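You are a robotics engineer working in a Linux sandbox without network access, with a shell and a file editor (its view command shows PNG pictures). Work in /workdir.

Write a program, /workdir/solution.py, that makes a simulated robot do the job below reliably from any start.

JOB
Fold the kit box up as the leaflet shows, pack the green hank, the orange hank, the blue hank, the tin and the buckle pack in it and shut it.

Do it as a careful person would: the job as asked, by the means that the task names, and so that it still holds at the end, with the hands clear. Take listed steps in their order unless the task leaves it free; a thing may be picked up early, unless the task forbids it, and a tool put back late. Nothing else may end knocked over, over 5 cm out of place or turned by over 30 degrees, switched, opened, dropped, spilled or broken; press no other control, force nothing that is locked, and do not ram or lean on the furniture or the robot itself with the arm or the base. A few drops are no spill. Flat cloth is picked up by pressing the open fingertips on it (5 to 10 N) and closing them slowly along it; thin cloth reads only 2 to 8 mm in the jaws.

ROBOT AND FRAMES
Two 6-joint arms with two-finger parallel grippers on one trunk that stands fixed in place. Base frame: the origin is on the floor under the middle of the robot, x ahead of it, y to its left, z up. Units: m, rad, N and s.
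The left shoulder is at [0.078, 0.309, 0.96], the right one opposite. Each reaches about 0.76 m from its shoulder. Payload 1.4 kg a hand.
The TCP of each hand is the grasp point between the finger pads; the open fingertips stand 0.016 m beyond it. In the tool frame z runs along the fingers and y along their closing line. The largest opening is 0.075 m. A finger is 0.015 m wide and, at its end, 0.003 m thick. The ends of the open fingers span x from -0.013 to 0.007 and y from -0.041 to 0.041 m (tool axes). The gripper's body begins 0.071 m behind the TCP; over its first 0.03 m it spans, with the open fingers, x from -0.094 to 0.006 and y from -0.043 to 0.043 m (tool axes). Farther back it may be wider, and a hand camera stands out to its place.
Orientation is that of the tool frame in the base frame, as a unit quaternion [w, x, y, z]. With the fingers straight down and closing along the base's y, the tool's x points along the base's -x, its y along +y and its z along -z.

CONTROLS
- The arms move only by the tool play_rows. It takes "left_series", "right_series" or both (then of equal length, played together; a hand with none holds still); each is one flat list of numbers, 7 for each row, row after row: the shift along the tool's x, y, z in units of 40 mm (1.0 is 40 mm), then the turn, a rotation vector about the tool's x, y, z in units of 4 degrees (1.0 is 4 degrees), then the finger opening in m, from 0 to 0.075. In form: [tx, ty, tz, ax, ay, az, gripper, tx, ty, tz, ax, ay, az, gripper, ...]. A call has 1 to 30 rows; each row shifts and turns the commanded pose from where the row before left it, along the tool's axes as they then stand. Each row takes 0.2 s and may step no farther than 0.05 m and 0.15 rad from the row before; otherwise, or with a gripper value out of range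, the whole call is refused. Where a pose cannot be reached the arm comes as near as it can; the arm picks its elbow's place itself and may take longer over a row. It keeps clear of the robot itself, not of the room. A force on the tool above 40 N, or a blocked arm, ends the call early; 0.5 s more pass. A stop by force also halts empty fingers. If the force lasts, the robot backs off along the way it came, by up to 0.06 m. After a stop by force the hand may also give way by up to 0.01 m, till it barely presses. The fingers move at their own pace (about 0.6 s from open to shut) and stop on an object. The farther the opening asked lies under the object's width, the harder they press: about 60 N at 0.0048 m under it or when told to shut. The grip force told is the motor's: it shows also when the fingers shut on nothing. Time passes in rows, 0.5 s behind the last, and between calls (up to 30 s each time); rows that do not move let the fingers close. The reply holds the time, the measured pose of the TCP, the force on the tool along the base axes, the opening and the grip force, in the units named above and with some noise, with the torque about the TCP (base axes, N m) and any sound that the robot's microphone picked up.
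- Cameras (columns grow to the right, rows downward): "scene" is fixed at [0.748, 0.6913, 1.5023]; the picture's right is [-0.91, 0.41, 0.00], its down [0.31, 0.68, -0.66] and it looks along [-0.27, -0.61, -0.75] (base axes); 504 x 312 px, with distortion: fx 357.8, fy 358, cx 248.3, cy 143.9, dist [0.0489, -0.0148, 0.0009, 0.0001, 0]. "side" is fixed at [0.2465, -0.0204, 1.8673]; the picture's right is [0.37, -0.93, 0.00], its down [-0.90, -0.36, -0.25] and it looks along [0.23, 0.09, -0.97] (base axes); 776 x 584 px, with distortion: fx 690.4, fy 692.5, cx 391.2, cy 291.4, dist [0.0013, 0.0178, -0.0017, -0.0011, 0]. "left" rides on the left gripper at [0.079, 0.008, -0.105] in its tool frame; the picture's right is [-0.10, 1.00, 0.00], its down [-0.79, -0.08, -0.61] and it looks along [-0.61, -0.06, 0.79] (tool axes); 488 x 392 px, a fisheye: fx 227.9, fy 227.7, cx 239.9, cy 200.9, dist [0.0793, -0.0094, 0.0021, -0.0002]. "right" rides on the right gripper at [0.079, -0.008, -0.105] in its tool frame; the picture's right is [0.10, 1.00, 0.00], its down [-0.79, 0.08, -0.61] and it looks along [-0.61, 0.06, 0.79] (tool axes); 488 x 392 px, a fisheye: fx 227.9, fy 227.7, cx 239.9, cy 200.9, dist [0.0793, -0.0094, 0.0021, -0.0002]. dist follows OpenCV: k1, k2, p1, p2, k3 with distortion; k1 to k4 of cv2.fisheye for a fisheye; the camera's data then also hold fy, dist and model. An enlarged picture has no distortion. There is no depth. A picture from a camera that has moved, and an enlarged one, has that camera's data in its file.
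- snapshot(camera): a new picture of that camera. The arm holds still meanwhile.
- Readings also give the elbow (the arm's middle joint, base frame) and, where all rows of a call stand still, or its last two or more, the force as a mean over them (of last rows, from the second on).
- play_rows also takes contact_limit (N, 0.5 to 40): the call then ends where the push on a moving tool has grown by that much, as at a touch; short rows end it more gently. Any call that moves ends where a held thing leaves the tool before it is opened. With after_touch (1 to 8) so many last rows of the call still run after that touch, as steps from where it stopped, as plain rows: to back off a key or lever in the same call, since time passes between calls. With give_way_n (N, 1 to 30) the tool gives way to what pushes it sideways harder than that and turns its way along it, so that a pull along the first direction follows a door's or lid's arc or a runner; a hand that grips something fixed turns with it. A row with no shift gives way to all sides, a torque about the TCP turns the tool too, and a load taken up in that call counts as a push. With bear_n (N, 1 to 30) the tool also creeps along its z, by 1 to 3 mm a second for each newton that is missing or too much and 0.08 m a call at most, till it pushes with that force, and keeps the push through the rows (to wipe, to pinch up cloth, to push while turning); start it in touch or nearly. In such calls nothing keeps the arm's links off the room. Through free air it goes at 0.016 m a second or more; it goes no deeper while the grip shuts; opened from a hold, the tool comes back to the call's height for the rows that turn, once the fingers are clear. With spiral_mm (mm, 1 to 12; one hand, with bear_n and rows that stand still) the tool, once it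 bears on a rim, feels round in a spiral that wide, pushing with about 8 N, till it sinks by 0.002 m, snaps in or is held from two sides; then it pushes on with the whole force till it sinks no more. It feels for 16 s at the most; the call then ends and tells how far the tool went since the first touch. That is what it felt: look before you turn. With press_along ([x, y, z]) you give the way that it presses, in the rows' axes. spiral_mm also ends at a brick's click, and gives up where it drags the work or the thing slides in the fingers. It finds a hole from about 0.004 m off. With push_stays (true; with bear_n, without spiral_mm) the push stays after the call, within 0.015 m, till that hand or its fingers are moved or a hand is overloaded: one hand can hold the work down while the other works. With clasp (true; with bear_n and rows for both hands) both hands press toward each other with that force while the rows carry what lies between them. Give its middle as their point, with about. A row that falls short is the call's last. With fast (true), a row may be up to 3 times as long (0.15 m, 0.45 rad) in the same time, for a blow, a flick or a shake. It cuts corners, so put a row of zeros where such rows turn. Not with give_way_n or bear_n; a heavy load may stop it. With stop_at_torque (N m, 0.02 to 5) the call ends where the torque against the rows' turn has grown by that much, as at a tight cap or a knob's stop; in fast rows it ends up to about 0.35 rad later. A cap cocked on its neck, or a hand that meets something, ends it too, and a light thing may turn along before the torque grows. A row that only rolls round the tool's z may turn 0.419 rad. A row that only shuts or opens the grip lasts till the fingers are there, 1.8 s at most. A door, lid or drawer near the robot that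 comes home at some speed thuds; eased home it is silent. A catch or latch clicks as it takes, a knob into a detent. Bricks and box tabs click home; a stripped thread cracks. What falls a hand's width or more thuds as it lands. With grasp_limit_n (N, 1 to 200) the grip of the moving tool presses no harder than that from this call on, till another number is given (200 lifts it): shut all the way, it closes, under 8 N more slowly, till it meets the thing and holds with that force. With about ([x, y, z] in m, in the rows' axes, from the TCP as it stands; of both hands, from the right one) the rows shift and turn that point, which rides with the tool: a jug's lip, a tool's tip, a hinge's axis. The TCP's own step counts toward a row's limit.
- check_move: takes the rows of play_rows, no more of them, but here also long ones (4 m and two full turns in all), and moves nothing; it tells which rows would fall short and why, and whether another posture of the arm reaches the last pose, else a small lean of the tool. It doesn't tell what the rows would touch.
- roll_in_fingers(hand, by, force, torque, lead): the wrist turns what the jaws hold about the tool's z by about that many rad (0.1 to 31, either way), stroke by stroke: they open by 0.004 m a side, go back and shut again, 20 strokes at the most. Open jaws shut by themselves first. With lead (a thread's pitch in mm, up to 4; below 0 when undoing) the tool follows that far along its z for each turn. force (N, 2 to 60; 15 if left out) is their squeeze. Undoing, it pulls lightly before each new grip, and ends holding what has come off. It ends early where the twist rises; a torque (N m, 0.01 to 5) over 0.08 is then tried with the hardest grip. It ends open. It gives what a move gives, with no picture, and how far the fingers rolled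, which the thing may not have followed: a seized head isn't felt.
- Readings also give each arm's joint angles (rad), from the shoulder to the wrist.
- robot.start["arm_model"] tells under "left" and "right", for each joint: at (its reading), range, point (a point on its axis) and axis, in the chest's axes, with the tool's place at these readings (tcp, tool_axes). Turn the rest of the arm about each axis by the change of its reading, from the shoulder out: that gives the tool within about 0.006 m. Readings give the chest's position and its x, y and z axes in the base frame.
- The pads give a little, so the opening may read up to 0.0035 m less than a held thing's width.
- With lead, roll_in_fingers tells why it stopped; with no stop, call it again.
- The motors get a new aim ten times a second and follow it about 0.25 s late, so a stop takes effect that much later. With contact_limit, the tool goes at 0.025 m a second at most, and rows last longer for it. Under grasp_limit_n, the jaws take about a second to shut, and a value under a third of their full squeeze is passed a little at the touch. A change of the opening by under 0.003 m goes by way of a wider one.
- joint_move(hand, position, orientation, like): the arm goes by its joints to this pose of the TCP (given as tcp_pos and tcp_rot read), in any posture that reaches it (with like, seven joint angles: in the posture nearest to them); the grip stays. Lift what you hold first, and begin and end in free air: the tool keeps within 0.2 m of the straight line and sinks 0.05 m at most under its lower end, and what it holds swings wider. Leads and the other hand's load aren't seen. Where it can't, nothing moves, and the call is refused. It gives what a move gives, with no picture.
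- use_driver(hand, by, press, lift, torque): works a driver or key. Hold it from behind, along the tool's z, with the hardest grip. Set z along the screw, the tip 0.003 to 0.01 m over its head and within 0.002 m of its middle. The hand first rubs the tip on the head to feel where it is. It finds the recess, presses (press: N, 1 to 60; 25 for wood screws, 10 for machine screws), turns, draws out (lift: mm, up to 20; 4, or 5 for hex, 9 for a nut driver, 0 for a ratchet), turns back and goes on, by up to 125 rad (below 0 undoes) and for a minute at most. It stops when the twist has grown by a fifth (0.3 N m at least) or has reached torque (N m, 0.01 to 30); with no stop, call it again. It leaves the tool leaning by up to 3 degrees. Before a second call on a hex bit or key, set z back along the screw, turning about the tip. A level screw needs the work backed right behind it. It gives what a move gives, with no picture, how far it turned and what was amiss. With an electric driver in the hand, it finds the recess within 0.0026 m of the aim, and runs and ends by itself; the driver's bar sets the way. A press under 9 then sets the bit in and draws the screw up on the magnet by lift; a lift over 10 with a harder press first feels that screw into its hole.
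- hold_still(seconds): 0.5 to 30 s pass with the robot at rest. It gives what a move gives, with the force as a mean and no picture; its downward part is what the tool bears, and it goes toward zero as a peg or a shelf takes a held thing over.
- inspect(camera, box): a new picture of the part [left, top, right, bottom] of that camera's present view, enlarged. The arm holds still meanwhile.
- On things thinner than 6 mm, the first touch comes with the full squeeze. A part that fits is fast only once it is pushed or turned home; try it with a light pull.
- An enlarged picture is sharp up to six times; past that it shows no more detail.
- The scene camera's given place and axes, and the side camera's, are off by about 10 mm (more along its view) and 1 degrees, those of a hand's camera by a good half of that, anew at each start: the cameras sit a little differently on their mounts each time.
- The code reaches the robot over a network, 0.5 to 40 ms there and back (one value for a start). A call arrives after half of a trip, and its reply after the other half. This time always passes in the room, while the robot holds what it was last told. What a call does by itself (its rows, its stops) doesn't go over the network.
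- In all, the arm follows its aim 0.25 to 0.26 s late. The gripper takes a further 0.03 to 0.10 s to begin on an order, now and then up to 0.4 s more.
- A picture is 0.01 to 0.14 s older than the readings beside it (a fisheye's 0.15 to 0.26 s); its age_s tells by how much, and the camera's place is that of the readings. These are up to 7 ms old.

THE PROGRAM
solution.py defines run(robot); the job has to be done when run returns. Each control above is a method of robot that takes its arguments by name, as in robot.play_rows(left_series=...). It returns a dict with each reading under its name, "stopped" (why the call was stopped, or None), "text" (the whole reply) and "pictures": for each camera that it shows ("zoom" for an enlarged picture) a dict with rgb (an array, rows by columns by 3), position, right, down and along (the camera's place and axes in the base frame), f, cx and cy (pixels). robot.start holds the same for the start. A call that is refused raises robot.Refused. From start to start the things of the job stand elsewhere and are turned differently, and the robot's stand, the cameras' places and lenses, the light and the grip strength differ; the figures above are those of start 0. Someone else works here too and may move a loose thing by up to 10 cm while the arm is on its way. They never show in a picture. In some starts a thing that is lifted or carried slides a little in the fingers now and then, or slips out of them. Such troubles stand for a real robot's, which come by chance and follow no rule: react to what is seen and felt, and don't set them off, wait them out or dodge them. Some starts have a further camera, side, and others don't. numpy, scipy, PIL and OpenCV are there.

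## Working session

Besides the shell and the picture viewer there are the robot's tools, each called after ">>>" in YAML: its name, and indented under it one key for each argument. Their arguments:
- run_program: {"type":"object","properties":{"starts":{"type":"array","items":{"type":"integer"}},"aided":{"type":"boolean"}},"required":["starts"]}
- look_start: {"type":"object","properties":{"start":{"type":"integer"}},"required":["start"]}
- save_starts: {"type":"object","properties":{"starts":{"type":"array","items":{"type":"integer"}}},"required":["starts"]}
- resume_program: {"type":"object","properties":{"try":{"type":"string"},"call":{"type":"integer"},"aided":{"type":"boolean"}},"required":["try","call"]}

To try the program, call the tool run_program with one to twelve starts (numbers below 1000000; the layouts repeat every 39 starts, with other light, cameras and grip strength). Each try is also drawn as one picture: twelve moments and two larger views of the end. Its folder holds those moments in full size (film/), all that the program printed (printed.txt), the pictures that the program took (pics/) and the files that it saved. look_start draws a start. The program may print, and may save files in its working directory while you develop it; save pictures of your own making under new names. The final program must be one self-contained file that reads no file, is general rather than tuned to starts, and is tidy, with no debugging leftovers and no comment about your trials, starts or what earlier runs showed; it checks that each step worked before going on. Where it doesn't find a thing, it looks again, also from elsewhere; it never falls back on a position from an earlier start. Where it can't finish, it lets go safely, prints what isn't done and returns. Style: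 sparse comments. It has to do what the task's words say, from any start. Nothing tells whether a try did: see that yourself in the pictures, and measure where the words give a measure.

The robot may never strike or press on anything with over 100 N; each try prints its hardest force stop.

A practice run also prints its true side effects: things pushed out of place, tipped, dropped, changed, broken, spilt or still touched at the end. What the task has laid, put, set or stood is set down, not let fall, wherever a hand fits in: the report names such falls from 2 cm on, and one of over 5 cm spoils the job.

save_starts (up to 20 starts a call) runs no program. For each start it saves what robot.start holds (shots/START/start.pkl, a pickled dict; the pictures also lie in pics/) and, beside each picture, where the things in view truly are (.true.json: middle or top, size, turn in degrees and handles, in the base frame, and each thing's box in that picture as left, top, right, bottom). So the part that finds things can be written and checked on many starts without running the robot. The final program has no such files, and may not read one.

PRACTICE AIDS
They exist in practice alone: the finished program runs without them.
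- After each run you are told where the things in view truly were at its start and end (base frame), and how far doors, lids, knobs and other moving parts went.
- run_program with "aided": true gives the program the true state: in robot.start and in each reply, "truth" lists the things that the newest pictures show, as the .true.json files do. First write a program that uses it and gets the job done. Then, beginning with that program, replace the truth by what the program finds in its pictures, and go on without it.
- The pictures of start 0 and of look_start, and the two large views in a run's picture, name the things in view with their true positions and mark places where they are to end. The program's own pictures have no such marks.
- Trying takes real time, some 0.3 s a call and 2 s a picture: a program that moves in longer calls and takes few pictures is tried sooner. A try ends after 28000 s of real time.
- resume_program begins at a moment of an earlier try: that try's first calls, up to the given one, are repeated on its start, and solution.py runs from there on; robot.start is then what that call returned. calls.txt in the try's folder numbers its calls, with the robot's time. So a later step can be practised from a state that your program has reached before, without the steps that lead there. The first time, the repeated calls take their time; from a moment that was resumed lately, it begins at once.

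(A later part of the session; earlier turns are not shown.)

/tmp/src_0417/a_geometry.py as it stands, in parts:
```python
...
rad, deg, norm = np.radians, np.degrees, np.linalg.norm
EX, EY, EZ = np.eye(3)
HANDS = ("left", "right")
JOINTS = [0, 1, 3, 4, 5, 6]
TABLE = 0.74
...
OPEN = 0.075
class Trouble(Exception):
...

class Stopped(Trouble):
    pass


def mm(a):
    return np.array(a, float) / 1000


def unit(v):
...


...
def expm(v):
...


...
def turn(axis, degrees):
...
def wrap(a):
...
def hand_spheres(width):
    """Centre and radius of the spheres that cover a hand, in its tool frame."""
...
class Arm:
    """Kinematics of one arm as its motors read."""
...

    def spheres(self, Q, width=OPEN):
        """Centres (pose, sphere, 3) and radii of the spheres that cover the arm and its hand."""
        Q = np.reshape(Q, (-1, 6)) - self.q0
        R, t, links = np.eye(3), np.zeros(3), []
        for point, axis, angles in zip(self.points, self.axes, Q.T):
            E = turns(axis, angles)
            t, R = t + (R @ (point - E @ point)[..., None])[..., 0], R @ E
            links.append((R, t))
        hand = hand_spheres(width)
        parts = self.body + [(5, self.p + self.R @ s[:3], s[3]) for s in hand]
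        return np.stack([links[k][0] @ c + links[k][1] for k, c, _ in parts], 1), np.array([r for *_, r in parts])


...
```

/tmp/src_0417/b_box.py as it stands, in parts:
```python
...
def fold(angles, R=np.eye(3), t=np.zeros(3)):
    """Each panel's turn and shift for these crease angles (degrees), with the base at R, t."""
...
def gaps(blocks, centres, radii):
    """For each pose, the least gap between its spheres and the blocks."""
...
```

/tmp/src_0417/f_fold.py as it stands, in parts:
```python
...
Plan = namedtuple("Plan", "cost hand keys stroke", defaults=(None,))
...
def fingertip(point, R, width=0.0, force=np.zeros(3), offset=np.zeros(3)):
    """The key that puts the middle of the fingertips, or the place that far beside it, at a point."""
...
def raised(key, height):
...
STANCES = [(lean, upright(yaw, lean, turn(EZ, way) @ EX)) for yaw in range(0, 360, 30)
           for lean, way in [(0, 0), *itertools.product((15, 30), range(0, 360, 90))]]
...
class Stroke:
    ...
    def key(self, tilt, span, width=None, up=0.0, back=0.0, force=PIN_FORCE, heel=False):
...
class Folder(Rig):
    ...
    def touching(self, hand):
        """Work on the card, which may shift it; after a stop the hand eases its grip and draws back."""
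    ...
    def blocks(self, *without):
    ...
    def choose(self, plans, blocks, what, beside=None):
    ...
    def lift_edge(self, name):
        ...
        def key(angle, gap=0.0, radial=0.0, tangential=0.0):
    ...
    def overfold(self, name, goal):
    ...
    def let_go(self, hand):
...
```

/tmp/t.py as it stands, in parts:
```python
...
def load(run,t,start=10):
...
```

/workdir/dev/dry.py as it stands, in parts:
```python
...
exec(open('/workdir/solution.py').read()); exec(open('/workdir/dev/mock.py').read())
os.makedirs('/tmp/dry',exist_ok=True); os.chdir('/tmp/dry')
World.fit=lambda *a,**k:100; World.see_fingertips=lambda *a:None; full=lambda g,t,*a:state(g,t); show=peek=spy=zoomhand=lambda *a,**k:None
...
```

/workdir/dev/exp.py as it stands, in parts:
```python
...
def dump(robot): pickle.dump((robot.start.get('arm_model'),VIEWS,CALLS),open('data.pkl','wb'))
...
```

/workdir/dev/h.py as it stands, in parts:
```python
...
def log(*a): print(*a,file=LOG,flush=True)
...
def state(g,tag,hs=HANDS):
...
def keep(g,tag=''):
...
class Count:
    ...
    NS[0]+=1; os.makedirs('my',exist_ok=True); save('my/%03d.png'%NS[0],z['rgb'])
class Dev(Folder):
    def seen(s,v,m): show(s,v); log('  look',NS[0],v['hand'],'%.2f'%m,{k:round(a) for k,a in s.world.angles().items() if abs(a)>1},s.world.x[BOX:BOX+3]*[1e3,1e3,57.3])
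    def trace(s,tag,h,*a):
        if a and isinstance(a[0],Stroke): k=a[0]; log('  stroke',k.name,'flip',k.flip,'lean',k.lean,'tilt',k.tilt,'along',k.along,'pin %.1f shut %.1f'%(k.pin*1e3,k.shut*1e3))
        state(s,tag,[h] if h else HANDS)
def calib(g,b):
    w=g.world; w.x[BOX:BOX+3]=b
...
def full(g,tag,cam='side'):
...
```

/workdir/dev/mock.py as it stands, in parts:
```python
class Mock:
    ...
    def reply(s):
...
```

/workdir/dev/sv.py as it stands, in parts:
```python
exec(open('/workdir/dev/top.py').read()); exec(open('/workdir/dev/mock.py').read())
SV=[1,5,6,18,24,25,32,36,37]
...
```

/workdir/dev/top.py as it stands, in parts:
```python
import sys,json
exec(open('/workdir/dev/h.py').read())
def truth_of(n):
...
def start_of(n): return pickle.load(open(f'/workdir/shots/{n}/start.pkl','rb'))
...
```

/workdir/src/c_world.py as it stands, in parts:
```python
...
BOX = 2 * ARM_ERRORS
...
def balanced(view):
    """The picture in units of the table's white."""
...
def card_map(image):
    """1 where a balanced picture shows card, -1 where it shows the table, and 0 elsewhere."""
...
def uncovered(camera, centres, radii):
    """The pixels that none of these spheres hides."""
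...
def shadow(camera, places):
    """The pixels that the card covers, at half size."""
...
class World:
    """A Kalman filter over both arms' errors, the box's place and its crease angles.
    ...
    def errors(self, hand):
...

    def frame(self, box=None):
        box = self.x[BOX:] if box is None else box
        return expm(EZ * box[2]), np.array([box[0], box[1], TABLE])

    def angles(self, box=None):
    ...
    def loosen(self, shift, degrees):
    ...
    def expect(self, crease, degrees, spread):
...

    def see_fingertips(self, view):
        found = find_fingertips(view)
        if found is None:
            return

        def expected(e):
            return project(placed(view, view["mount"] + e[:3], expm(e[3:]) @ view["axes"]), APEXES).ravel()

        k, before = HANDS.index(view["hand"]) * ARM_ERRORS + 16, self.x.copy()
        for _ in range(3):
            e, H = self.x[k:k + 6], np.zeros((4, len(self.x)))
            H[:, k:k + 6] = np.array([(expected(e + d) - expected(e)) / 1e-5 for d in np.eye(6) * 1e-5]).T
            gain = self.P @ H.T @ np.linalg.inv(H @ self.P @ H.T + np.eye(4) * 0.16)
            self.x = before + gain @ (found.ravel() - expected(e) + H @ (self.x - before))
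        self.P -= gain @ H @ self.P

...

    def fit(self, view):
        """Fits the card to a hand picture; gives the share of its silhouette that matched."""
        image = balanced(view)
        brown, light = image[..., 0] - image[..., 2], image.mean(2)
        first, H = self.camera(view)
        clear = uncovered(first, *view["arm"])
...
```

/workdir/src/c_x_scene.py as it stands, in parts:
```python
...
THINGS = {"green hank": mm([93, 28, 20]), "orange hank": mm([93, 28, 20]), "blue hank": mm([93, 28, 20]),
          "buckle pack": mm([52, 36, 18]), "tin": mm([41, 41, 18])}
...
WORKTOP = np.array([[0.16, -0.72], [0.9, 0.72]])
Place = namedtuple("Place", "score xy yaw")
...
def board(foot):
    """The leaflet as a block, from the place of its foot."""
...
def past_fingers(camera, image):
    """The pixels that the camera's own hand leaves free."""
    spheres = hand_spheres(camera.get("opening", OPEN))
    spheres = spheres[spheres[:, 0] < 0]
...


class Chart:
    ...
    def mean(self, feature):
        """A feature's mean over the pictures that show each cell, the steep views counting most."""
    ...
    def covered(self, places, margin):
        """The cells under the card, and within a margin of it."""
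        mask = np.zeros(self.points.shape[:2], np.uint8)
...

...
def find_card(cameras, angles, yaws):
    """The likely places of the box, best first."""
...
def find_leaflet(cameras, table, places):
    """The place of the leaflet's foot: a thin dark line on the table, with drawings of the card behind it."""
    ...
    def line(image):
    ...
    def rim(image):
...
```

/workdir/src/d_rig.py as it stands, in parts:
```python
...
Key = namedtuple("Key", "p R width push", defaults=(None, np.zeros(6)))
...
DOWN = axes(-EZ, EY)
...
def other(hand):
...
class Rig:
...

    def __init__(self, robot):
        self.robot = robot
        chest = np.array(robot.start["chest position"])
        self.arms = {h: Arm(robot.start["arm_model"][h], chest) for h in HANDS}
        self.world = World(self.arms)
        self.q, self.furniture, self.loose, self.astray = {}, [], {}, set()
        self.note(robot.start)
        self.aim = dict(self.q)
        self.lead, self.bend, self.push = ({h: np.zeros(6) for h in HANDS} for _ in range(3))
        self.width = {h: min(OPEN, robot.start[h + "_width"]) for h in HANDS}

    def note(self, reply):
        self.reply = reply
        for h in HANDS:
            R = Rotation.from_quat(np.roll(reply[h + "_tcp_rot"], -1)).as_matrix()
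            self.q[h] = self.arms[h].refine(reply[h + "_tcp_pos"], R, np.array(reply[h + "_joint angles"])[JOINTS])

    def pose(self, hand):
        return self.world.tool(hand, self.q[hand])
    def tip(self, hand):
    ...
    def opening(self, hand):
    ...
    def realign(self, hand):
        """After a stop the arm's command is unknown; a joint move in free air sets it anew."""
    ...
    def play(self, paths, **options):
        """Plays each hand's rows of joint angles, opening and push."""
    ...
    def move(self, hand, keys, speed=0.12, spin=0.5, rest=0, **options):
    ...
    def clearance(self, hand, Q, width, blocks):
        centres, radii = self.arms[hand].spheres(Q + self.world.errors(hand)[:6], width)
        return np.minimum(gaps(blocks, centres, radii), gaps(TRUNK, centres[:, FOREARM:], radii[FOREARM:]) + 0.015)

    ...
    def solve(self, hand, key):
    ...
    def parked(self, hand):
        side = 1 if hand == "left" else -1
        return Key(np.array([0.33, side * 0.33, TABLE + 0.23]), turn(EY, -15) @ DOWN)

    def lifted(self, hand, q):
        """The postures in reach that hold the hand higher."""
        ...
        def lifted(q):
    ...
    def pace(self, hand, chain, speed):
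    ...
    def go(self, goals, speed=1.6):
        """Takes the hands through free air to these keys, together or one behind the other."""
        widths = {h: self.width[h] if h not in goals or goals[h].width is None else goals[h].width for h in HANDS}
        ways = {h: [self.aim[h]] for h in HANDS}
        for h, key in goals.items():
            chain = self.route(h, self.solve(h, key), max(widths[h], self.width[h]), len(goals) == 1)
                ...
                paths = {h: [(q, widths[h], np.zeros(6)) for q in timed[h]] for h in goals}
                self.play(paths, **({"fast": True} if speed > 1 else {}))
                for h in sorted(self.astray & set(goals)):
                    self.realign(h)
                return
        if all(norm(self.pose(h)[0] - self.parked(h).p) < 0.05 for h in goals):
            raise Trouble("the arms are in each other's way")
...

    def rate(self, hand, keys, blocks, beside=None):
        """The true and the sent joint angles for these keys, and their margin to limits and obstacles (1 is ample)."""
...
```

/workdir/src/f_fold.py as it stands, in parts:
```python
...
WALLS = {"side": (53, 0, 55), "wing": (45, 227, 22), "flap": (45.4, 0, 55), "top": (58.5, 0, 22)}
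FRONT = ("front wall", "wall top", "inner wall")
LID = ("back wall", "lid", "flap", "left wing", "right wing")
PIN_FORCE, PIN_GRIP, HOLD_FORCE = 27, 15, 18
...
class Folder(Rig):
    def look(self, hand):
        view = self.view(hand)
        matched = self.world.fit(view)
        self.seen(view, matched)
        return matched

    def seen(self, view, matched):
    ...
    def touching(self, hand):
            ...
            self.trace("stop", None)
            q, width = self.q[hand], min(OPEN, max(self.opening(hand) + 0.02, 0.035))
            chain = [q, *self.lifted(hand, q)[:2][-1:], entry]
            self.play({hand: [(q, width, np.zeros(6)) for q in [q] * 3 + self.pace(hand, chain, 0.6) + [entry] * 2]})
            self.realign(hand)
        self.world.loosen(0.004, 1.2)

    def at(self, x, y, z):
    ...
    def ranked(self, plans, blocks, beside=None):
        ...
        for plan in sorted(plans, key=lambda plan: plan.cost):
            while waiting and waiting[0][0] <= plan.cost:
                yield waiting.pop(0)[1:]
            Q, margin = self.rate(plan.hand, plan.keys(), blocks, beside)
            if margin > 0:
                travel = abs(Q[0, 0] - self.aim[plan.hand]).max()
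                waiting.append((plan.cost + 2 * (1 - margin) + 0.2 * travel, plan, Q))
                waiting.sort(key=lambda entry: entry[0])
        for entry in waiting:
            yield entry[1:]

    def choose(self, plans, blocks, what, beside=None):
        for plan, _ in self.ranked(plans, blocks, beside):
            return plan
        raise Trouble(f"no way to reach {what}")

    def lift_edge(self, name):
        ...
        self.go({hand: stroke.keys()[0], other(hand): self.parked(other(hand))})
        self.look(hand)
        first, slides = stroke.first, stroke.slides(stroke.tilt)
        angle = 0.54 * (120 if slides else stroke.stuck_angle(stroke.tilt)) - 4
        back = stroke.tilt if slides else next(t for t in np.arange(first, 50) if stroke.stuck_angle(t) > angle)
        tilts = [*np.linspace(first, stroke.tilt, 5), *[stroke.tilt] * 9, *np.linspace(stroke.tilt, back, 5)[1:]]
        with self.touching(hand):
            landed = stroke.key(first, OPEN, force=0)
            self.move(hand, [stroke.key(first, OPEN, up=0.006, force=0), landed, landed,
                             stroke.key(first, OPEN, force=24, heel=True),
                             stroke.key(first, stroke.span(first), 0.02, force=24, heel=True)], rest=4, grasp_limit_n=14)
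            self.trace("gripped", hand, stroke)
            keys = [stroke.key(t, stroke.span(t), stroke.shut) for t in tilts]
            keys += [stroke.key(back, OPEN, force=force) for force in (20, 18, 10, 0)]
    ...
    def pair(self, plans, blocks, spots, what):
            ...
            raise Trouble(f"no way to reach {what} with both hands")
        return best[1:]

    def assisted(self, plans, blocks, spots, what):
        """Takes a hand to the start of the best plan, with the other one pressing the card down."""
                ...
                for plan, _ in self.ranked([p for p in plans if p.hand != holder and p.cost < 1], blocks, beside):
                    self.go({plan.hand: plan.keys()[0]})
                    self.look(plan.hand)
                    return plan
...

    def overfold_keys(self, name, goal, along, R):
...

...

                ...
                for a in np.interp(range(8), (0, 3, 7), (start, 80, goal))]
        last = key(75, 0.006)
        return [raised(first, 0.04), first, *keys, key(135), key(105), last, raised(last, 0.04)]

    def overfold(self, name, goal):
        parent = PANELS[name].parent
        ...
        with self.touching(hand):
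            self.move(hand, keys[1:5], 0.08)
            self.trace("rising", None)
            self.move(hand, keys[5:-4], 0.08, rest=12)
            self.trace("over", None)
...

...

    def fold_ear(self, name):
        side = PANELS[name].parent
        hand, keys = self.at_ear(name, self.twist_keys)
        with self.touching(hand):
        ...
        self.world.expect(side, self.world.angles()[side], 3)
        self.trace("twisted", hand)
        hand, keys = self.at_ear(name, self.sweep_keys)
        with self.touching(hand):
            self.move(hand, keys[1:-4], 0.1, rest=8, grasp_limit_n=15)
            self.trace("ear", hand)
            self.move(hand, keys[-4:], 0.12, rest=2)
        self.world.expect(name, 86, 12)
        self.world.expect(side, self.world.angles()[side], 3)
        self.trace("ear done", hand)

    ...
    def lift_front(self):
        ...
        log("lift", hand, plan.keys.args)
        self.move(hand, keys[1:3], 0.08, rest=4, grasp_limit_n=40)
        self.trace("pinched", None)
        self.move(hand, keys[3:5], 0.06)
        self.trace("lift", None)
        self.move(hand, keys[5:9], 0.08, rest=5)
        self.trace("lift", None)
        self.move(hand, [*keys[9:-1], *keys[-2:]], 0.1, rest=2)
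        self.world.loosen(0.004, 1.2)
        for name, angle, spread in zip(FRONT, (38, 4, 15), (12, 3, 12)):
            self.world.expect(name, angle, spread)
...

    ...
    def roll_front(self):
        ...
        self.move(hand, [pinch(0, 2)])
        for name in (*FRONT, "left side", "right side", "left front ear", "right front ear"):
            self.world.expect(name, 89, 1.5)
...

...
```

```bash
cd /workdir
git init -q . 2>/dev/null; printf 'runs\nshots\npics\nstart0\n__pycache__\n' > .gitignore; git add -A >/dev/null; git -c user.name=a -c user.email=a@b commit -qm wip
python3 - <<'E'
def sub(p,pairs):
    s=open(p).read()
    for a,b in pairs:
        assert s.count(a)==1,(p,a,s.count(a)); s=s.replace(a,b)
    open(p,'w').write(s)
sub('/workdir/src/c_world.py',[
('''    def fit(self, view):''','''    def clash(self, view):
        """The share of the card, as it is believed to lie, in whose place a picture shows the table."""
        camera = self.camera(view)[0]
        labels = (card_map(balanced(view)) * uncovered(camera, *view["arm"]))[::2, ::2]
        labels = labels[shadow(camera, self.places()) > 0]
        return (labels < 0).sum() / max(500, (labels != 0).sum())

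    def fit(self, view):'''),
('''    def frame(self, box=None):''','''    def place(self):
        return self.x[BOX:BOX + 3].copy()

    def put(self, place, shift, degrees):
        k = slice(BOX, BOX + 3)
        self.x[k], self.P[k], self.P[:, k] = place, 0, 0
        self.loosen(shift, degrees)

    def frame(self, box=None):'''),
])
sub('/workdir/src/c_x_scene.py',[('camera.get("opening", OPEN)','camera.get("opening", OPEN)')])
sub('/workdir/src/d_rig.py',[
('''        self.q, self.furniture, self.loose, self.astray = {}, [], {}, set()
''','''        self.q, self.furniture, self.loose, self.astray, self.laden = {}, [], {}, set(), set()
'''),
('''        centres, radii = self.arms[hand].spheres(Q + self.world.errors(hand)[:6], width)
        return np.minimum(gaps(blocks''','''        centres, radii = self.arms[hand].spheres(Q + self.world.errors(hand)[:6], width, hand in self.laden)
        return np.minimum(gaps(blocks'''),
('''                self.play(paths, **({"fast": True} if speed > 1 else {}))
                for h in sorted(self.astray & set(goals)):
                    self.realign(h)
                return
''','''                return self.play(paths, **({"fast": True} if speed > 1 else {}))
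'''),
('''        """Takes the hands through free air to these keys, together or one behind the other."""
''','''        """Takes the hands through free air to these keys, together or one behind the other."""
        for h in sorted(self.astray & set(goals)):
            self.realign(h)
'''),
('''        return Key(np.array([0.33, side * 0.33, TABLE + 0.23]), turn(EY, -15) @ DOWN)''',
'''        return Key(np.array([0.33, side * 0.32, TABLE + 0.23]), turn(EY, -15) @ DOWN)'''),
])
sub('/workdir/src/a_geometry.py',[
('''    def spheres(self, Q, width=OPEN):''','''    def spheres(self, Q, width=OPEN, laden=False):'''),
('''        hand = hand_spheres(width)
''','''        hand = np.vstack([hand_spheres(width), mm([(x, 0, 4, 14) for x in (-33, 0, 33)])[:3 * laden]])
'''),
('''class Stopped(Trouble):
    pass
''','''class Stopped(Trouble):
    pass


class Lost(Trouble):
    pass
'''),
])
sub('/workdir/src/f_fold.py',[
('''    def look(self, hand):
        view = self.view(hand)
        matched = self.world.fit(view)
        self.seen(view, matched)
        return matched
''','''    def __init__(self, robot):
        super().__init__(robot)
        self.chosen, self.shunned = [], []

    def look(self, hand):
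        """Brings the box's model up to date with a new picture."""
        view, before = self.view(hand), self.world.place()
        matched = self.world.fit(view)
        self.seen(view, matched)
        if matched < 0.5 and self.world.clash(view) > 0.1:
            raise Lost("the box is not as expected")
        if (abs(self.world.place() - before) > (0.025, 0.025, 0.12)).any():
            raise Trouble("the box has moved")
        return view

    def angle(self, name):
        return self.world.angles()[name]
'''),
('''            while waiting and waiting[0][0] <= plan.cost:
                yield waiting.pop(0)[1:]
            Q, margin = self.rate(plan.hand, plan.keys(), blocks, beside)
            if margin > 0:
                travel = abs(Q[0, 0] - self.aim[plan.hand]).max()
                waiting.append((plan.cost + 2 * (1 - margin) + 0.2 * travel, plan, Q))
                waiting.sort(key=lambda entry: entry[0])
        for entry in waiting:
            yield entry[1:]
''','''            while waiting and waiting[0][0].cost <= plan.cost:
                yield waiting.pop(0)
            Q, margin = self.rate(plan.hand, plan.keys(), blocks, beside)
            if margin > 0:
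                travel = abs(Q[0, 0] - self.aim[plan.hand]).max()
                failures = sum(hand == plan.hand and abs(q - Q[0, 0]).max() < 0.2 for hand, q in self.shunned)
                waiting.append((plan._replace(cost=plan.cost + 2 * (1 - margin) + 0.2 * travel + failures), Q))
                waiting.sort(key=lambda entry: entry[0].cost)
        yield from waiting

    def adopt(self, plan):
        """Notes how a plan starts, so that another is preferred if it fails."""
        self.chosen.append((plan.hand, self.solve(plan.hand, plan.keys()[0])))
        return plan
'''),
('''            return plan
        raise Trouble(f"no way to reach {what}")''','''            return self.adopt(plan)
        raise Trouble(f"no way to reach {what}")'''),
('''        return best[1:]

    def assisted''','''        return self.adopt(best[1]), self.adopt(best[2])

    def assisted'''),
('''                    self.go({plan.hand: plan.keys()[0]})
''','''                    self.go({plan.hand: self.adopt(plan).keys()[0]})
'''),
('''        last = key(75, 0.006)
        return [raised(first, 0.04), first, *keys, key(135), key(105), last, raised(last, 0.04)]''',
'''        back = np.linspace(goal, 0.56 * goal - 21, 4)
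        last = key(back[3], 0.006)
        return [raised(first, 0.04), first, *keys, key(back[1]), key(back[2]), last, raised(last, 0.04)]'''),
('''    def overfold(self, name, goal):''','''    def overfold(self, name, goal, hold):'''),
('''            self.move(hand, keys[1:5], 0.08)
            self.trace("rising", None)
            self.move(hand, keys[5:-4], 0.08, rest=12)''','''            self.move(hand, keys[1:-4], 0.08, rest=hold)'''),
('''    def fold_ear(self, name):
        side = PANELS[name].parent
''','''    def twist_ear(self, name):
        side = PANELS[name].parent
'''),
('''        self.trace("twisted", hand)
''','''        self.look(hand)
        self.trace("twisted", hand)

    def sweep_ear(self, name):
        side = PANELS[name].parent
'''),
('''rest=8, grasp_limit_n=15)''','''rest=22, grasp_limit_n=15)'''),
('''        self.world.expect(name, 86, 12)
        self.world.expect(side, self.world.angles()[side], 3)
''','''        self.world.expect(name, 97, 12)
        self.world.expect(side, self.world.angles()[side], 3)
        self.look(hand)
'''),
('''        self.move(hand, keys[1:3], 0.08, rest=4, grasp_limit_n=40)
        self.trace("pinched", None)
        self.move(hand, keys[3:5], 0.06)
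        self.trace("lift", None)
        self.move(hand, keys[5:9], 0.08, rest=5)
        self.trace("lift", None)
        self.move(hand, [*keys[9:-1], *keys[-2:]], 0.1, rest=2)
        self.world.loosen(0.004, 1.2)
''','''        with self.touching(hand):
            self.move(hand, keys[1:3], 0.08, rest=4, grasp_limit_n=40)
            self.trace("pinched", None)
            self.move(hand, keys[3:9], 0.07, rest=5)
            self.trace("lift", None)
            self.move(hand, [*keys[9:-1], *keys[-2:]], 0.1, rest=2)
'''),
])
E
cat > src/g_job.py <<'E'


# Views of the table for the left hand, mirrored for the right: place, turn inward, pitch and roll.
SURVEY = [((0.33, 0.32, 0.98), 0, 0, 0), ((0.41, 0.28, 1.0), 10, 38, 0), ((0.38, 0.2, 0.98), 40, 8, 0)]
SECOND_SURVEY = [((0.27, 0.3, 0.93), -20, 0, 0), ((0.44, 0.3, 0.96), -15, 22, 0), ((0.36, 0.16, 1.0), 10, 20, 0)]
CLOSE_VIEWS = [((0.46, 0.17, 0.86), 0, 28, 17), ((0.42, 0.16, 0.84), 75, 6, -17)]
SIDES, WINGS = ("left side", "right side"), ("left wing", "right wing")
EARS = [f"{side} {end} ear" for end in ("front", "back") for side in ("left", "right")]
DRAG_FORCE, DRAG_PULL = 12, 7


def lump(name, place, floor=0.0):
    return turn(EZ, place.yaw), np.r_[place.xy, TABLE + floor + THINGS[name][2] / 2], THINGS[name] / 2


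class Job(Folder):
    def __init__(self, robot):
        super().__init__(robot)
        self.table, self.leaflet, self.home, self.things = WORKTOP, [], None, {}

    def tour(self, stations, shift=np.zeros(3)):
        """Pictures from both hands at these stations."""
        views = []
        for place, yaw, pitch, roll in stations:
            goals = {h: Key(np.array(place) * [1, s, 1] + shift,
                            turn(EZ, -s * yaw) @ expm(rad([s * roll, -pitch, 0])) @ DOWN, OPEN)
                     for h, s in zip(HANDS, (1, -1))}
            try:
                self.go(goals)
            except Trouble:
                pass
            views += [self.view(h) for h in HANDS]
        return views

    def cameras(self, views):
        return [self.world.camera(view)[0] for view in views]

    def locate_box(self, views, yaws):
        """Finds the box anywhere on the table; tells whether the pictures bear it out."""
        world, results = self.world, []
        places = find_card(self.cameras(views), world.angles(), yaws)
        turned = [place for place in places if abs(wrap(rad(place.yaw - places[0].yaw))) > 2]
        start = world.x, world.P
        for place in places[:1] + turned[:1]:
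            world.x, world.P = start[0].copy(), start[1].copy()
            world.put([*place.xy, rad(place.yaw)], 0.02, 4)
            results.append((np.mean([world.fit(view) for view in views]), world.x, world.P))
        matched, *state = max(results, key=lambda result: result[0])
        world.x, world.P = state if matched > 0.55 else start
        self.seen(views[-1], matched)
        return matched > 0.55

    def survey(self):
        views = []
        for stations in (SURVEY, SECOND_SURVEY):
            new = self.tour(stations)
            for view in new:
                self.world.see_fingertips(view)
            views += new
            if self.locate_box(views, range(0, 360, 4)):
                break
        else:
            raise Trouble("the box was not found")
        cameras = self.cameras(views)
        self.table = find_table(cameras, self.world.places())
        foot = find_leaflet(cameras, self.table, self.world.places())
        self.leaflet = [board(foot)] if foot.score > 0.25 else []
        (_, right), (_, left) = self.table
        self.furniture = self.leaflet + [(np.eye(3), np.array([0.5, y, 0]), np.array([1, 0.5, height])) for y, height in
                                         ((right - 0.5, 2), (left + 0.51, TABLE + 0.15), (left + 0.58, TABLE + 0.3))]
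        for name in THINGS:
            self.spot(name, cameras, self.table + [(0, 0.02), (0, -0.02)])
        self.home = self.best_place()
        log("table", self.table.ravel(), "leaflet", foot, "home", self.home, self.things)

    def spot(self, name, cameras, bounds, floor=0.0):
        """Looks for a thing within these bounds, and notes its place."""
        hiding = self.leaflet + [block for other_name, block in self.loose.items() if name == "tin" != other_name]
        place = find_thing(cameras, name, bounds, hiding, floor)
        if place.score > 0.45:
            self.things[name], self.loose[name] = place, lump(name, place, floor)
        return place.score > 0.45

    def best_place(self):
        """Where the blank is best folded: in reach of both arms, on the table and clear of the rest."""
        now = self.world.place()
        straight = np.pi * round(now[2] / np.pi)
        outline = np.vstack([rim[::3, :2] for rim in RIMS.values()])

        def gap(blocks, places):
            points = np.array([outline @ expm(EZ * yaw)[:2, :2].T + (x, y) for x, y, yaw in places])
            return gaps(blocks, np.insert(points, 2, TABLE + CARD, 2), 0)

        def awkward(place):
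            miss = (place - [0.41, -0.04 * np.cos(straight), straight]) / [0.03, 0.05, rad(10)]
            return miss @ miss + max(0, self.table[0, 0] + 0.112 - place[0]) / 0.002

        best = np.inf, now
        grid = itertools.product(np.arange(0.33, 0.465, 0.005), np.arange(-0.12, 0.125, 0.02), rad(np.arange(-12, 13, 3)))
        for place in sorted(np.array(list(grid)) + [0, 0, straight], key=awkward):
            if awkward(place) > best[0]:
                break
            cost = awkward(place) + max(0, 0.03 - gap(self.leaflet, [place])[0]) / 0.001
            if cost < best[0]:
                near = gap(self.loose.values(), np.linspace(now, place, 6)[1:])
                cost += max(0, 0.005 - near.min()) / 0.006 + max(0, 0.035 - near[-1]) / 0.025
                best = min(best, (cost, place), key=lambda entry: entry[0])
        return best[1]

    def drag(self, goal):
        """Both hands press on the card, on the base and on the lid, and slide it to a place."""
        now = self.world.place()

        def keys(spot, R):
            points = [expm(EZ * yaw) @ mm([*spot, 3]) + (x, y, TABLE) for x, y, yaw in np.linspace(now, goal, 4)]
            way = unit(points[-1] - points[0]) * DRAG_PULL
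            return [fingertip(p, R, force=way * pull - EZ * DRAG_FORCE)
                    for p, pull in zip(points[:1] + points + points[-1:], (0, 1, 1, 1, 1, 0))]

        def plans(hand, y):
            spots = [(x, y) for x in (0, -50, 50)
                     if min(key.p[0] for key in keys((x, y), DOWN)) > self.table[0, 0] + 0.03]
            return [Plan(lean / 30 + abs(spot[0]) / 100 + abs(R[0, 1]), hand, partial(keys, spot, R))
                    for spot in spots for lean, R in STANCES]

        front, rear = HANDS[::-1] if np.cos(now[2]) > 0 else HANDS
        both = [self.choose(plans(hand, y), self.blocks(), "the card") for hand, y in ((front, -15), (rear, 215))]
        self.go({plan.hand: raised(plan.keys()[0], 0.07) for plan in both})
        for plan in both:
            self.look(plan.hand)
        now = self.world.place()
        paths = {plan.hand: plan.keys() for plan in both}
        self.together({h: [raised(path[0], 0.008), raised(path[0], 0), path[0]] for h, path in paths.items()}, 0.12)
        before = [self.tip(h)[:2] @ [1, 1j] for h in HANDS]
        self.together({h: path[1:] for h, path in paths.items()}, 0.07)
        after = [self.tip(h)[:2] @ [1, 1j] for h in HANDS]
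        self.trace("dragged", None)
        spin = np.angle(np.diff(after) / np.diff(before))[0]
        middle = np.mean(after) + (now[:2] @ [1, 1j] - np.mean(before)) * np.exp(1j * spin)
        self.world.put([middle.real, middle.imag, now[2] + spin], 0.012, 3)
        resting = {h: Key(*self.pose(h)) for h in HANDS}
        self.together({h: [key, raised(key, 0.09)] for h, key in resting.items()}, 0.15)
        for h in HANDS:
            self.look(h)

    def together(self, paths, speed):
        """Both hands pass their keys at the same times."""
        rows = {h: self.line(h, keys, speed) for h, keys in paths.items()}
        count = max(map(len, rows.values()))
        for h, own in rows.items():
            at = np.linspace(0, len(own), count + 1)[1:]
            known = np.array([np.r_[q, push] for q, _, push in [(self.aim[h], 0, self.push[h])] + own])
            mixed = np.array([np.interp(at, range(len(known)), column) for column in known.T]).T
            rows[h] = [(row[:6], own[-1][1], row[6:]) for row in [*mixed, mixed[-1], mixed[-1]]]
        self.play(rows)

    def astray_by(self):
        """How far the box is from its working place; 1 is as near as dragging gets it."""
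        return (abs(self.world.place() - self.home) / (0.009, 0.025, rad(4))).max()

    def centre(self, slack):
        if self.astray_by() > slack:
            self.lift_hands()
            for _ in range(3):
                self.drag(self.home)
                if self.astray_by() <= 1:
                    break

    def lift_hands(self):
        for hand in HANDS:
            if self.push[hand].any():
                self.let_go(hand)

    def recover(self):
        """Frees both hands and finds the box anew."""
        for hand in sorted(HANDS, key=lambda h: (h not in self.astray, self.push[h].any())):
            try:
                if hand in self.astray or self.push[hand].any():
                    self.withdraw(hand)
            except Trouble:
                pass
        for name, angle in self.world.angles().items():
            self.world.unsettle(name, 8 if angle > 5 else 2)
        yaws = deg(self.world.place()[2]) + np.arange(-60, 61, 4)
        if not any(self.locate_box(self.tour(stations), yaws) for stations in (SURVEY[::2], SECOND_SURVEY)):
            raise Lost("the box was not found again")

    def achieve(self, what, done, act, tries, slack=2.5):
        """Repeats a step until the box shows that it is done."""
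        self.shunned = []
        for _ in range(tries):
            if done():
                return
            before, self.chosen = np.array(list(self.world.angles().values())), []
            try:
                self.centre(slack)
                act()
            except Trouble as why:
                log("TROUBLE", what, why)
                self.recover()
            if (list(self.world.angles().values()) - before).max() < 8:
                self.shunned += self.chosen
        if not done():
            raise Trouble(f"could not {what}")

    def calibrate(self):
        x, y, yaw = self.world.place()
        for view in self.tour(CLOSE_VIEWS, np.array([min(0, x - 0.41), y + 0.07 * np.cos(yaw), 0])):
            self.world.see_fingertips(view)
            self.seen(view, self.world.fit(view))

    def raise_wall(self, name, enough, fold_to, hold):
        folds = []

        def act():
            if self.angle(name) < 20:
                return self.lift_edge(name)
            self.overfold(name, fold_to, hold * (1 + len(folds)))
            folds.append(fold_to)

        self.achieve(f"raise the {name}", lambda: self.angle(name) > enough - 4 * len(folds), act, 9)

    def fold_ear(self, name):
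        self.achieve(f"fold the {name} in", lambda: self.angle(name) > 86,
                     lambda: (self.twist_ear if self.angle(name) < 18 else self.sweep_ear)(name), 6)

    def fold_tray(self):
        self.achieve("lay the blank straight", lambda: self.astray_by() <= 1.3, self.calibrate, 3, 1)
        self.calibrate()
        self.trace("KEEP placed", None)
        self.achieve("bend the inner wall", lambda: self.angle("wall top") + self.angle("inner wall") > 26,
                     partial(self.lift_edge, "wall top"), 7)
        self.trace("KEEP bent", None)
        for name in SIDES[::-1 if np.cos(self.home[2]) > 0 else 1]:
            self.raise_wall(name, 88, 174, 25)
            self.trace("KEEP side", None)
        for name in EARS:
            self.fold_ear(name)
            self.trace("KEEP ear", None)
        self.achieve("raise the front wall", lambda: self.angle("front wall") > 24, self.lift_front, 4)
        self.trace("KEEP lifted", None)
E
python3 - <<'E'
def sub(p,pairs):
    s=open(p).read()
    for a,b in pairs:
        assert s.count(a)==1,(p,a,s.count(a)); s=s.replace(a,b)
    open(p,'w').write(s)
sub('/workdir/src/c_world.py',[('''    def see_fingertips(self, view):''','''    def unsettle(self, crease, degrees):
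        i = BOX + 3 + CREASES.index(crease)
        self.P[i, i] += rad(degrees) ** 2

    def see_fingertips(self, view):''')])
sub('/workdir/src/f_fold.py',[('''            q, width = self.q[hand], min(OPEN, max(self.opening(hand) + 0.02, 0.035))
            chain = [q, *self.lifted(hand, q)[:2][-1:], entry]
            self.play({hand: [(q, width, np.zeros(6)) for q in [q] * 3 + self.pace(hand, chain, 0.6) + [entry] * 2]})
            self.realign(hand)
        self.world.loosen(0.004, 1.2)
''','''            self.shunned += self.chosen
            self.withdraw(hand, entry)
        self.world.loosen(0.004, 1.2)

    def withdraw(self, hand, *on):
        q, width = self.q[hand], min(OPEN, self.opening(hand) + 0.02)
        chain = [q, *self.lifted(hand, q)[:2][-1:], *on]
        way = [q] * 4 + self.pace(hand, chain, 0.6) + chain[-1:] * 2
        self.play({hand: [(q, width, np.zeros(6)) for q in way]})
        if hand in self.astray:
            self.realign(hand)
''')])
sub('/workdir/dev/h.py',[('class Dev(Folder):','class Dev(Job):'),
("        state(s,tag,[h] if h else HANDS)\n","""        if tag.startswith('KEEP'):
            if 'truth' in s.robot.start: full(s,tag)
            return keep(s,tag)
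        state(s,tag,[h] if h else HANDS)
""")])
E
cat > dev/fake.py <<'E'
# dry run of the whole job on a layout, with perfect perception
import sys,os
exec(open('/workdir/dev/top.py').read()); exec(open('/workdir/dev/mock.py').read())
os.makedirs('/tmp/dry',exist_ok=True); os.chdir('/tmp/dry')
World.fit=lambda *a,**k:1; World.see_fingertips=lambda *a:None; show=lambda *a,**k:None; keep=lambda *a:None
SC=pickle.load(open('/workdir/dev/scenes.pkl','rb')) if os.path.exists('/workdir/dev/scenes.pkl') else {}
class Fake(Dev):
    def seen(s,*a): pass
    def trace(s,tag,h,*a):
        if a and isinstance(a[0],Stroke): k=a[0]; log('  stroke',h,k.name,'flip',k.flip,'lean',k.lean,'tilt',k.tilt,'along',k.along)
        if tag.startswith('KEEP'): log(tag,'%.0f'%s.reply['t'])
    def locate_box(s,*a):
        if s.home is None: b=s.T['kit box']; s.world.put([*b['centre'][:2],rad(b['yaw'])],0,0)
        return True
def fake(n):
    global find_table,find_leaflet,find_thing
    m=Mock(n); g=Fake(Count(m,0)); m.g=g; g.T=T=truth_of(n)
    find_table=lambda *a:SC[n][0]; find_leaflet=lambda *a:Place(*SC[n][1])
    find_thing=lambda c,k,*a:Place(1,np.array(T[k]['centre'][:2]),T[k]['yaw'])
    return g
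E
cat > /tmp/a.py <<'E'
exec(open('/workdir/dev/top.py').read())
past_fingers0=past_fingers
SC={}; ims=[]; lab=[]
for n in range(39):
    s=start_of(n); T=truth_of(n); b=T['kit box']; pl=fold({},turn(EZ,b['yaw']),np.r_[b['centre'][:2],TABLE])
    chest=np.array(s['chest position']); arms={h:Arm(s['arm_model'][h],chest) for h in HANDS}
    sp=[arms[h].spheres(np.array(s[h+'_joint angles'])[JOINTS]) for h in HANDS]
    C=[{**s['pictures'][k],'arm':(np.vstack([a[0][0] for a in sp]),np.r_[sp[0][1],sp[1][1]]+.01)} for k in ('side',) if k in s['pictures']]
    past_fingers=lambda c,i:np.ones(i.shape[:2],np.uint8)
    tb=find_table(C,pl); lf=find_leaflet(C,tb,pl); SC[n]=tb,tuple(lf)
    print(n,tb.ravel()[[0,1,3]],'%.2f'%lf.score,lf.xy,lf.yaw,b['centre'][:2],b['yaw'])
pickle.dump(SC,open('/workdir/dev/scenes.pkl','wb'))
E
python3 /tmp/a.py
```

```text
0 [ 0.295 -0.525  0.468] 0.61 [ 0.738 -0.099] -2 [0.477, -0.028] 5.0
1 [ 0.283 -0.42   0.573] 0.50 [0.918 0.162] -8 [0.514, 0.044] 19.0
2 [ 0.307 -0.534  0.465] 0.78 [0.75  0.012] -6 [0.495, -0.026] -14.0
3 [ 0.283 -0.567  0.45 ] 0.44 [ 0.753 -0.078] 6 [0.449, -0.044] 2.0
4 [ 0.295 -0.42   0.582] 0.47 [ 0.729 -0.012] 18 [0.457, 0.024] 27.0
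5 [ 0.295 -0.447  0.564] 0.71 [0.765 0.009] -8 [0.456, -0.006] 32.0
6 [ 0.169 -0.711  0.45 ] 0.59 [0.786 0.231] -10 [0.299, 0.002] 163.0
7 [ 0.193 -0.711  0.582] 0.55 [ 0.624 -0.003] 12 [0.377, 0.021] 31.0
8 [ 0.253 -0.48   0.549] 0.74 [0.702 0.117] 0 [0.455, -0.059] 10.0
9 [ 0.298 -0.546  0.45 ] 0.60 [ 0.711 -0.039] 2 [0.47, -0.099] -16.0
10 [ 0.199 -0.528  0.474] 0.63 [0.645 0.045] 4 [0.41, -0.068] 4.0
11 [ 0.241 -0.483  0.522] 0.56 [ 0.678 -0.069] 10 [0.423, 0.011] -23.0
12 [ 0.169 -0.579  0.708] 0.64 [ 0.774 -0.045] -14 [0.45, -0.138] 12.0
13 [ 0.253 -0.534  0.459] 0.39 [0.891 0.249] 16 [0.393, 0.072] -176.0
14 [ 0.259 -0.711  0.51 ] 0.67 [ 0.684 -0.075] 8 [0.416, 0.004] 27.0
15 [ 0.268 -0.537  0.465] 0.49 [0.906 0.201] 6 [0.386, -0.069] -8.0
16 [ 0.259 -0.564  0.483] 0.70 [ 0.69  -0.159] -2 [0.4, -0.119] 26.0
17 [ 0.169 -0.537  0.468] 0.38 [ 0.621 -0.123] 2 [0.358, -0.15] 8.0
18 [ 0.295 -0.468  0.528] 0.50 [ 0.741 -0.021] -4 [0.473, -0.064] -26.0
19 [ 0.268 -0.711  0.465] 0.32 [0.939 0.132] 8 [0.396, -0.032] -20.0
20 [ 0.313 -0.423  0.579] 0.61 [ 0.795 -0.036] 8 [0.45, 0.006] 27.0
21 [ 0.247 -0.486  0.507] 0.43 [0.744 0.009] -20 [0.457, -0.035] -8.0
22 [ 0.247 -0.501  0.504] 0.64 [0.681 0.03 ] 14 [0.399, -0.056] 18.0
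23 [ 0.202 -0.516  0.474] 0.50 [0.771 0.06 ] -12 [0.397, -0.071] -26.0
24 [ 0.169 -0.528  0.471] 0.58 [ 0.609 -0.018] 12 [0.303, -0.057] -21.0
25 [ 0.289 -0.537  0.48 ] 0.70 [0.723 0.084] 0 [0.495, -0.087] 22.0
26 [ 0.187 -0.453  0.543] 0.44 [0.51  0.225] 10 [0.31, 0.036] 9.0
27 [ 0.25  -0.711  0.474] 0.73 [ 0.726 -0.117] 2 [0.458, 0.003] 13.0
28 [ 0.295 -0.579  0.426] 0.63 [ 0.681 -0.084] 4 [0.461, -0.102] 17.0
29 [ 0.301 -0.711  0.57 ] 0.77 [0.762 0.102] -8 [0.449, 0.023] 6.0
30 [ 0.181 -0.486  0.522] 0.49 [0.759 0.306] 14 [0.362, -0.04] -28.0
31 [ 0.169 -0.525  0.474] 0.57 [ 0.666 -0.045] -2 [0.352, -0.062] -13.0
32 [ 0.349 -0.528  0.465] 0.68 [ 0.705 -0.138] -12 [0.503, 0.058] -178.0
33 [ 0.289 -0.483  0.513] 0.52 [0.696 0.072] -10 [0.486, -0.071] -19.0
34 [ 0.247 -0.477  0.525] 0.64 [0.696 0.102] 6 [0.402, -0.013] 18.0
35 [ 0.223 -0.435  0.708] 0.36 [0.963 0.246] 2 [0.361, 0.077] -14.0
36 [ 0.247 -0.489  0.513] 0.46 [ 0.717 -0.003] -6 [0.485, 0.112] 144.0
37 [ 0.169 -0.429  0.678] 0.35 [0.867 0.15 ] 2 [0.303, 0.04] -12.0
38 [ 0.235 -0.495  0.498] 0.59 [ 0.672 -0.021] 8 [0.445, -0.008] -4.0bash: git: command not found
bash: git: command not found
```

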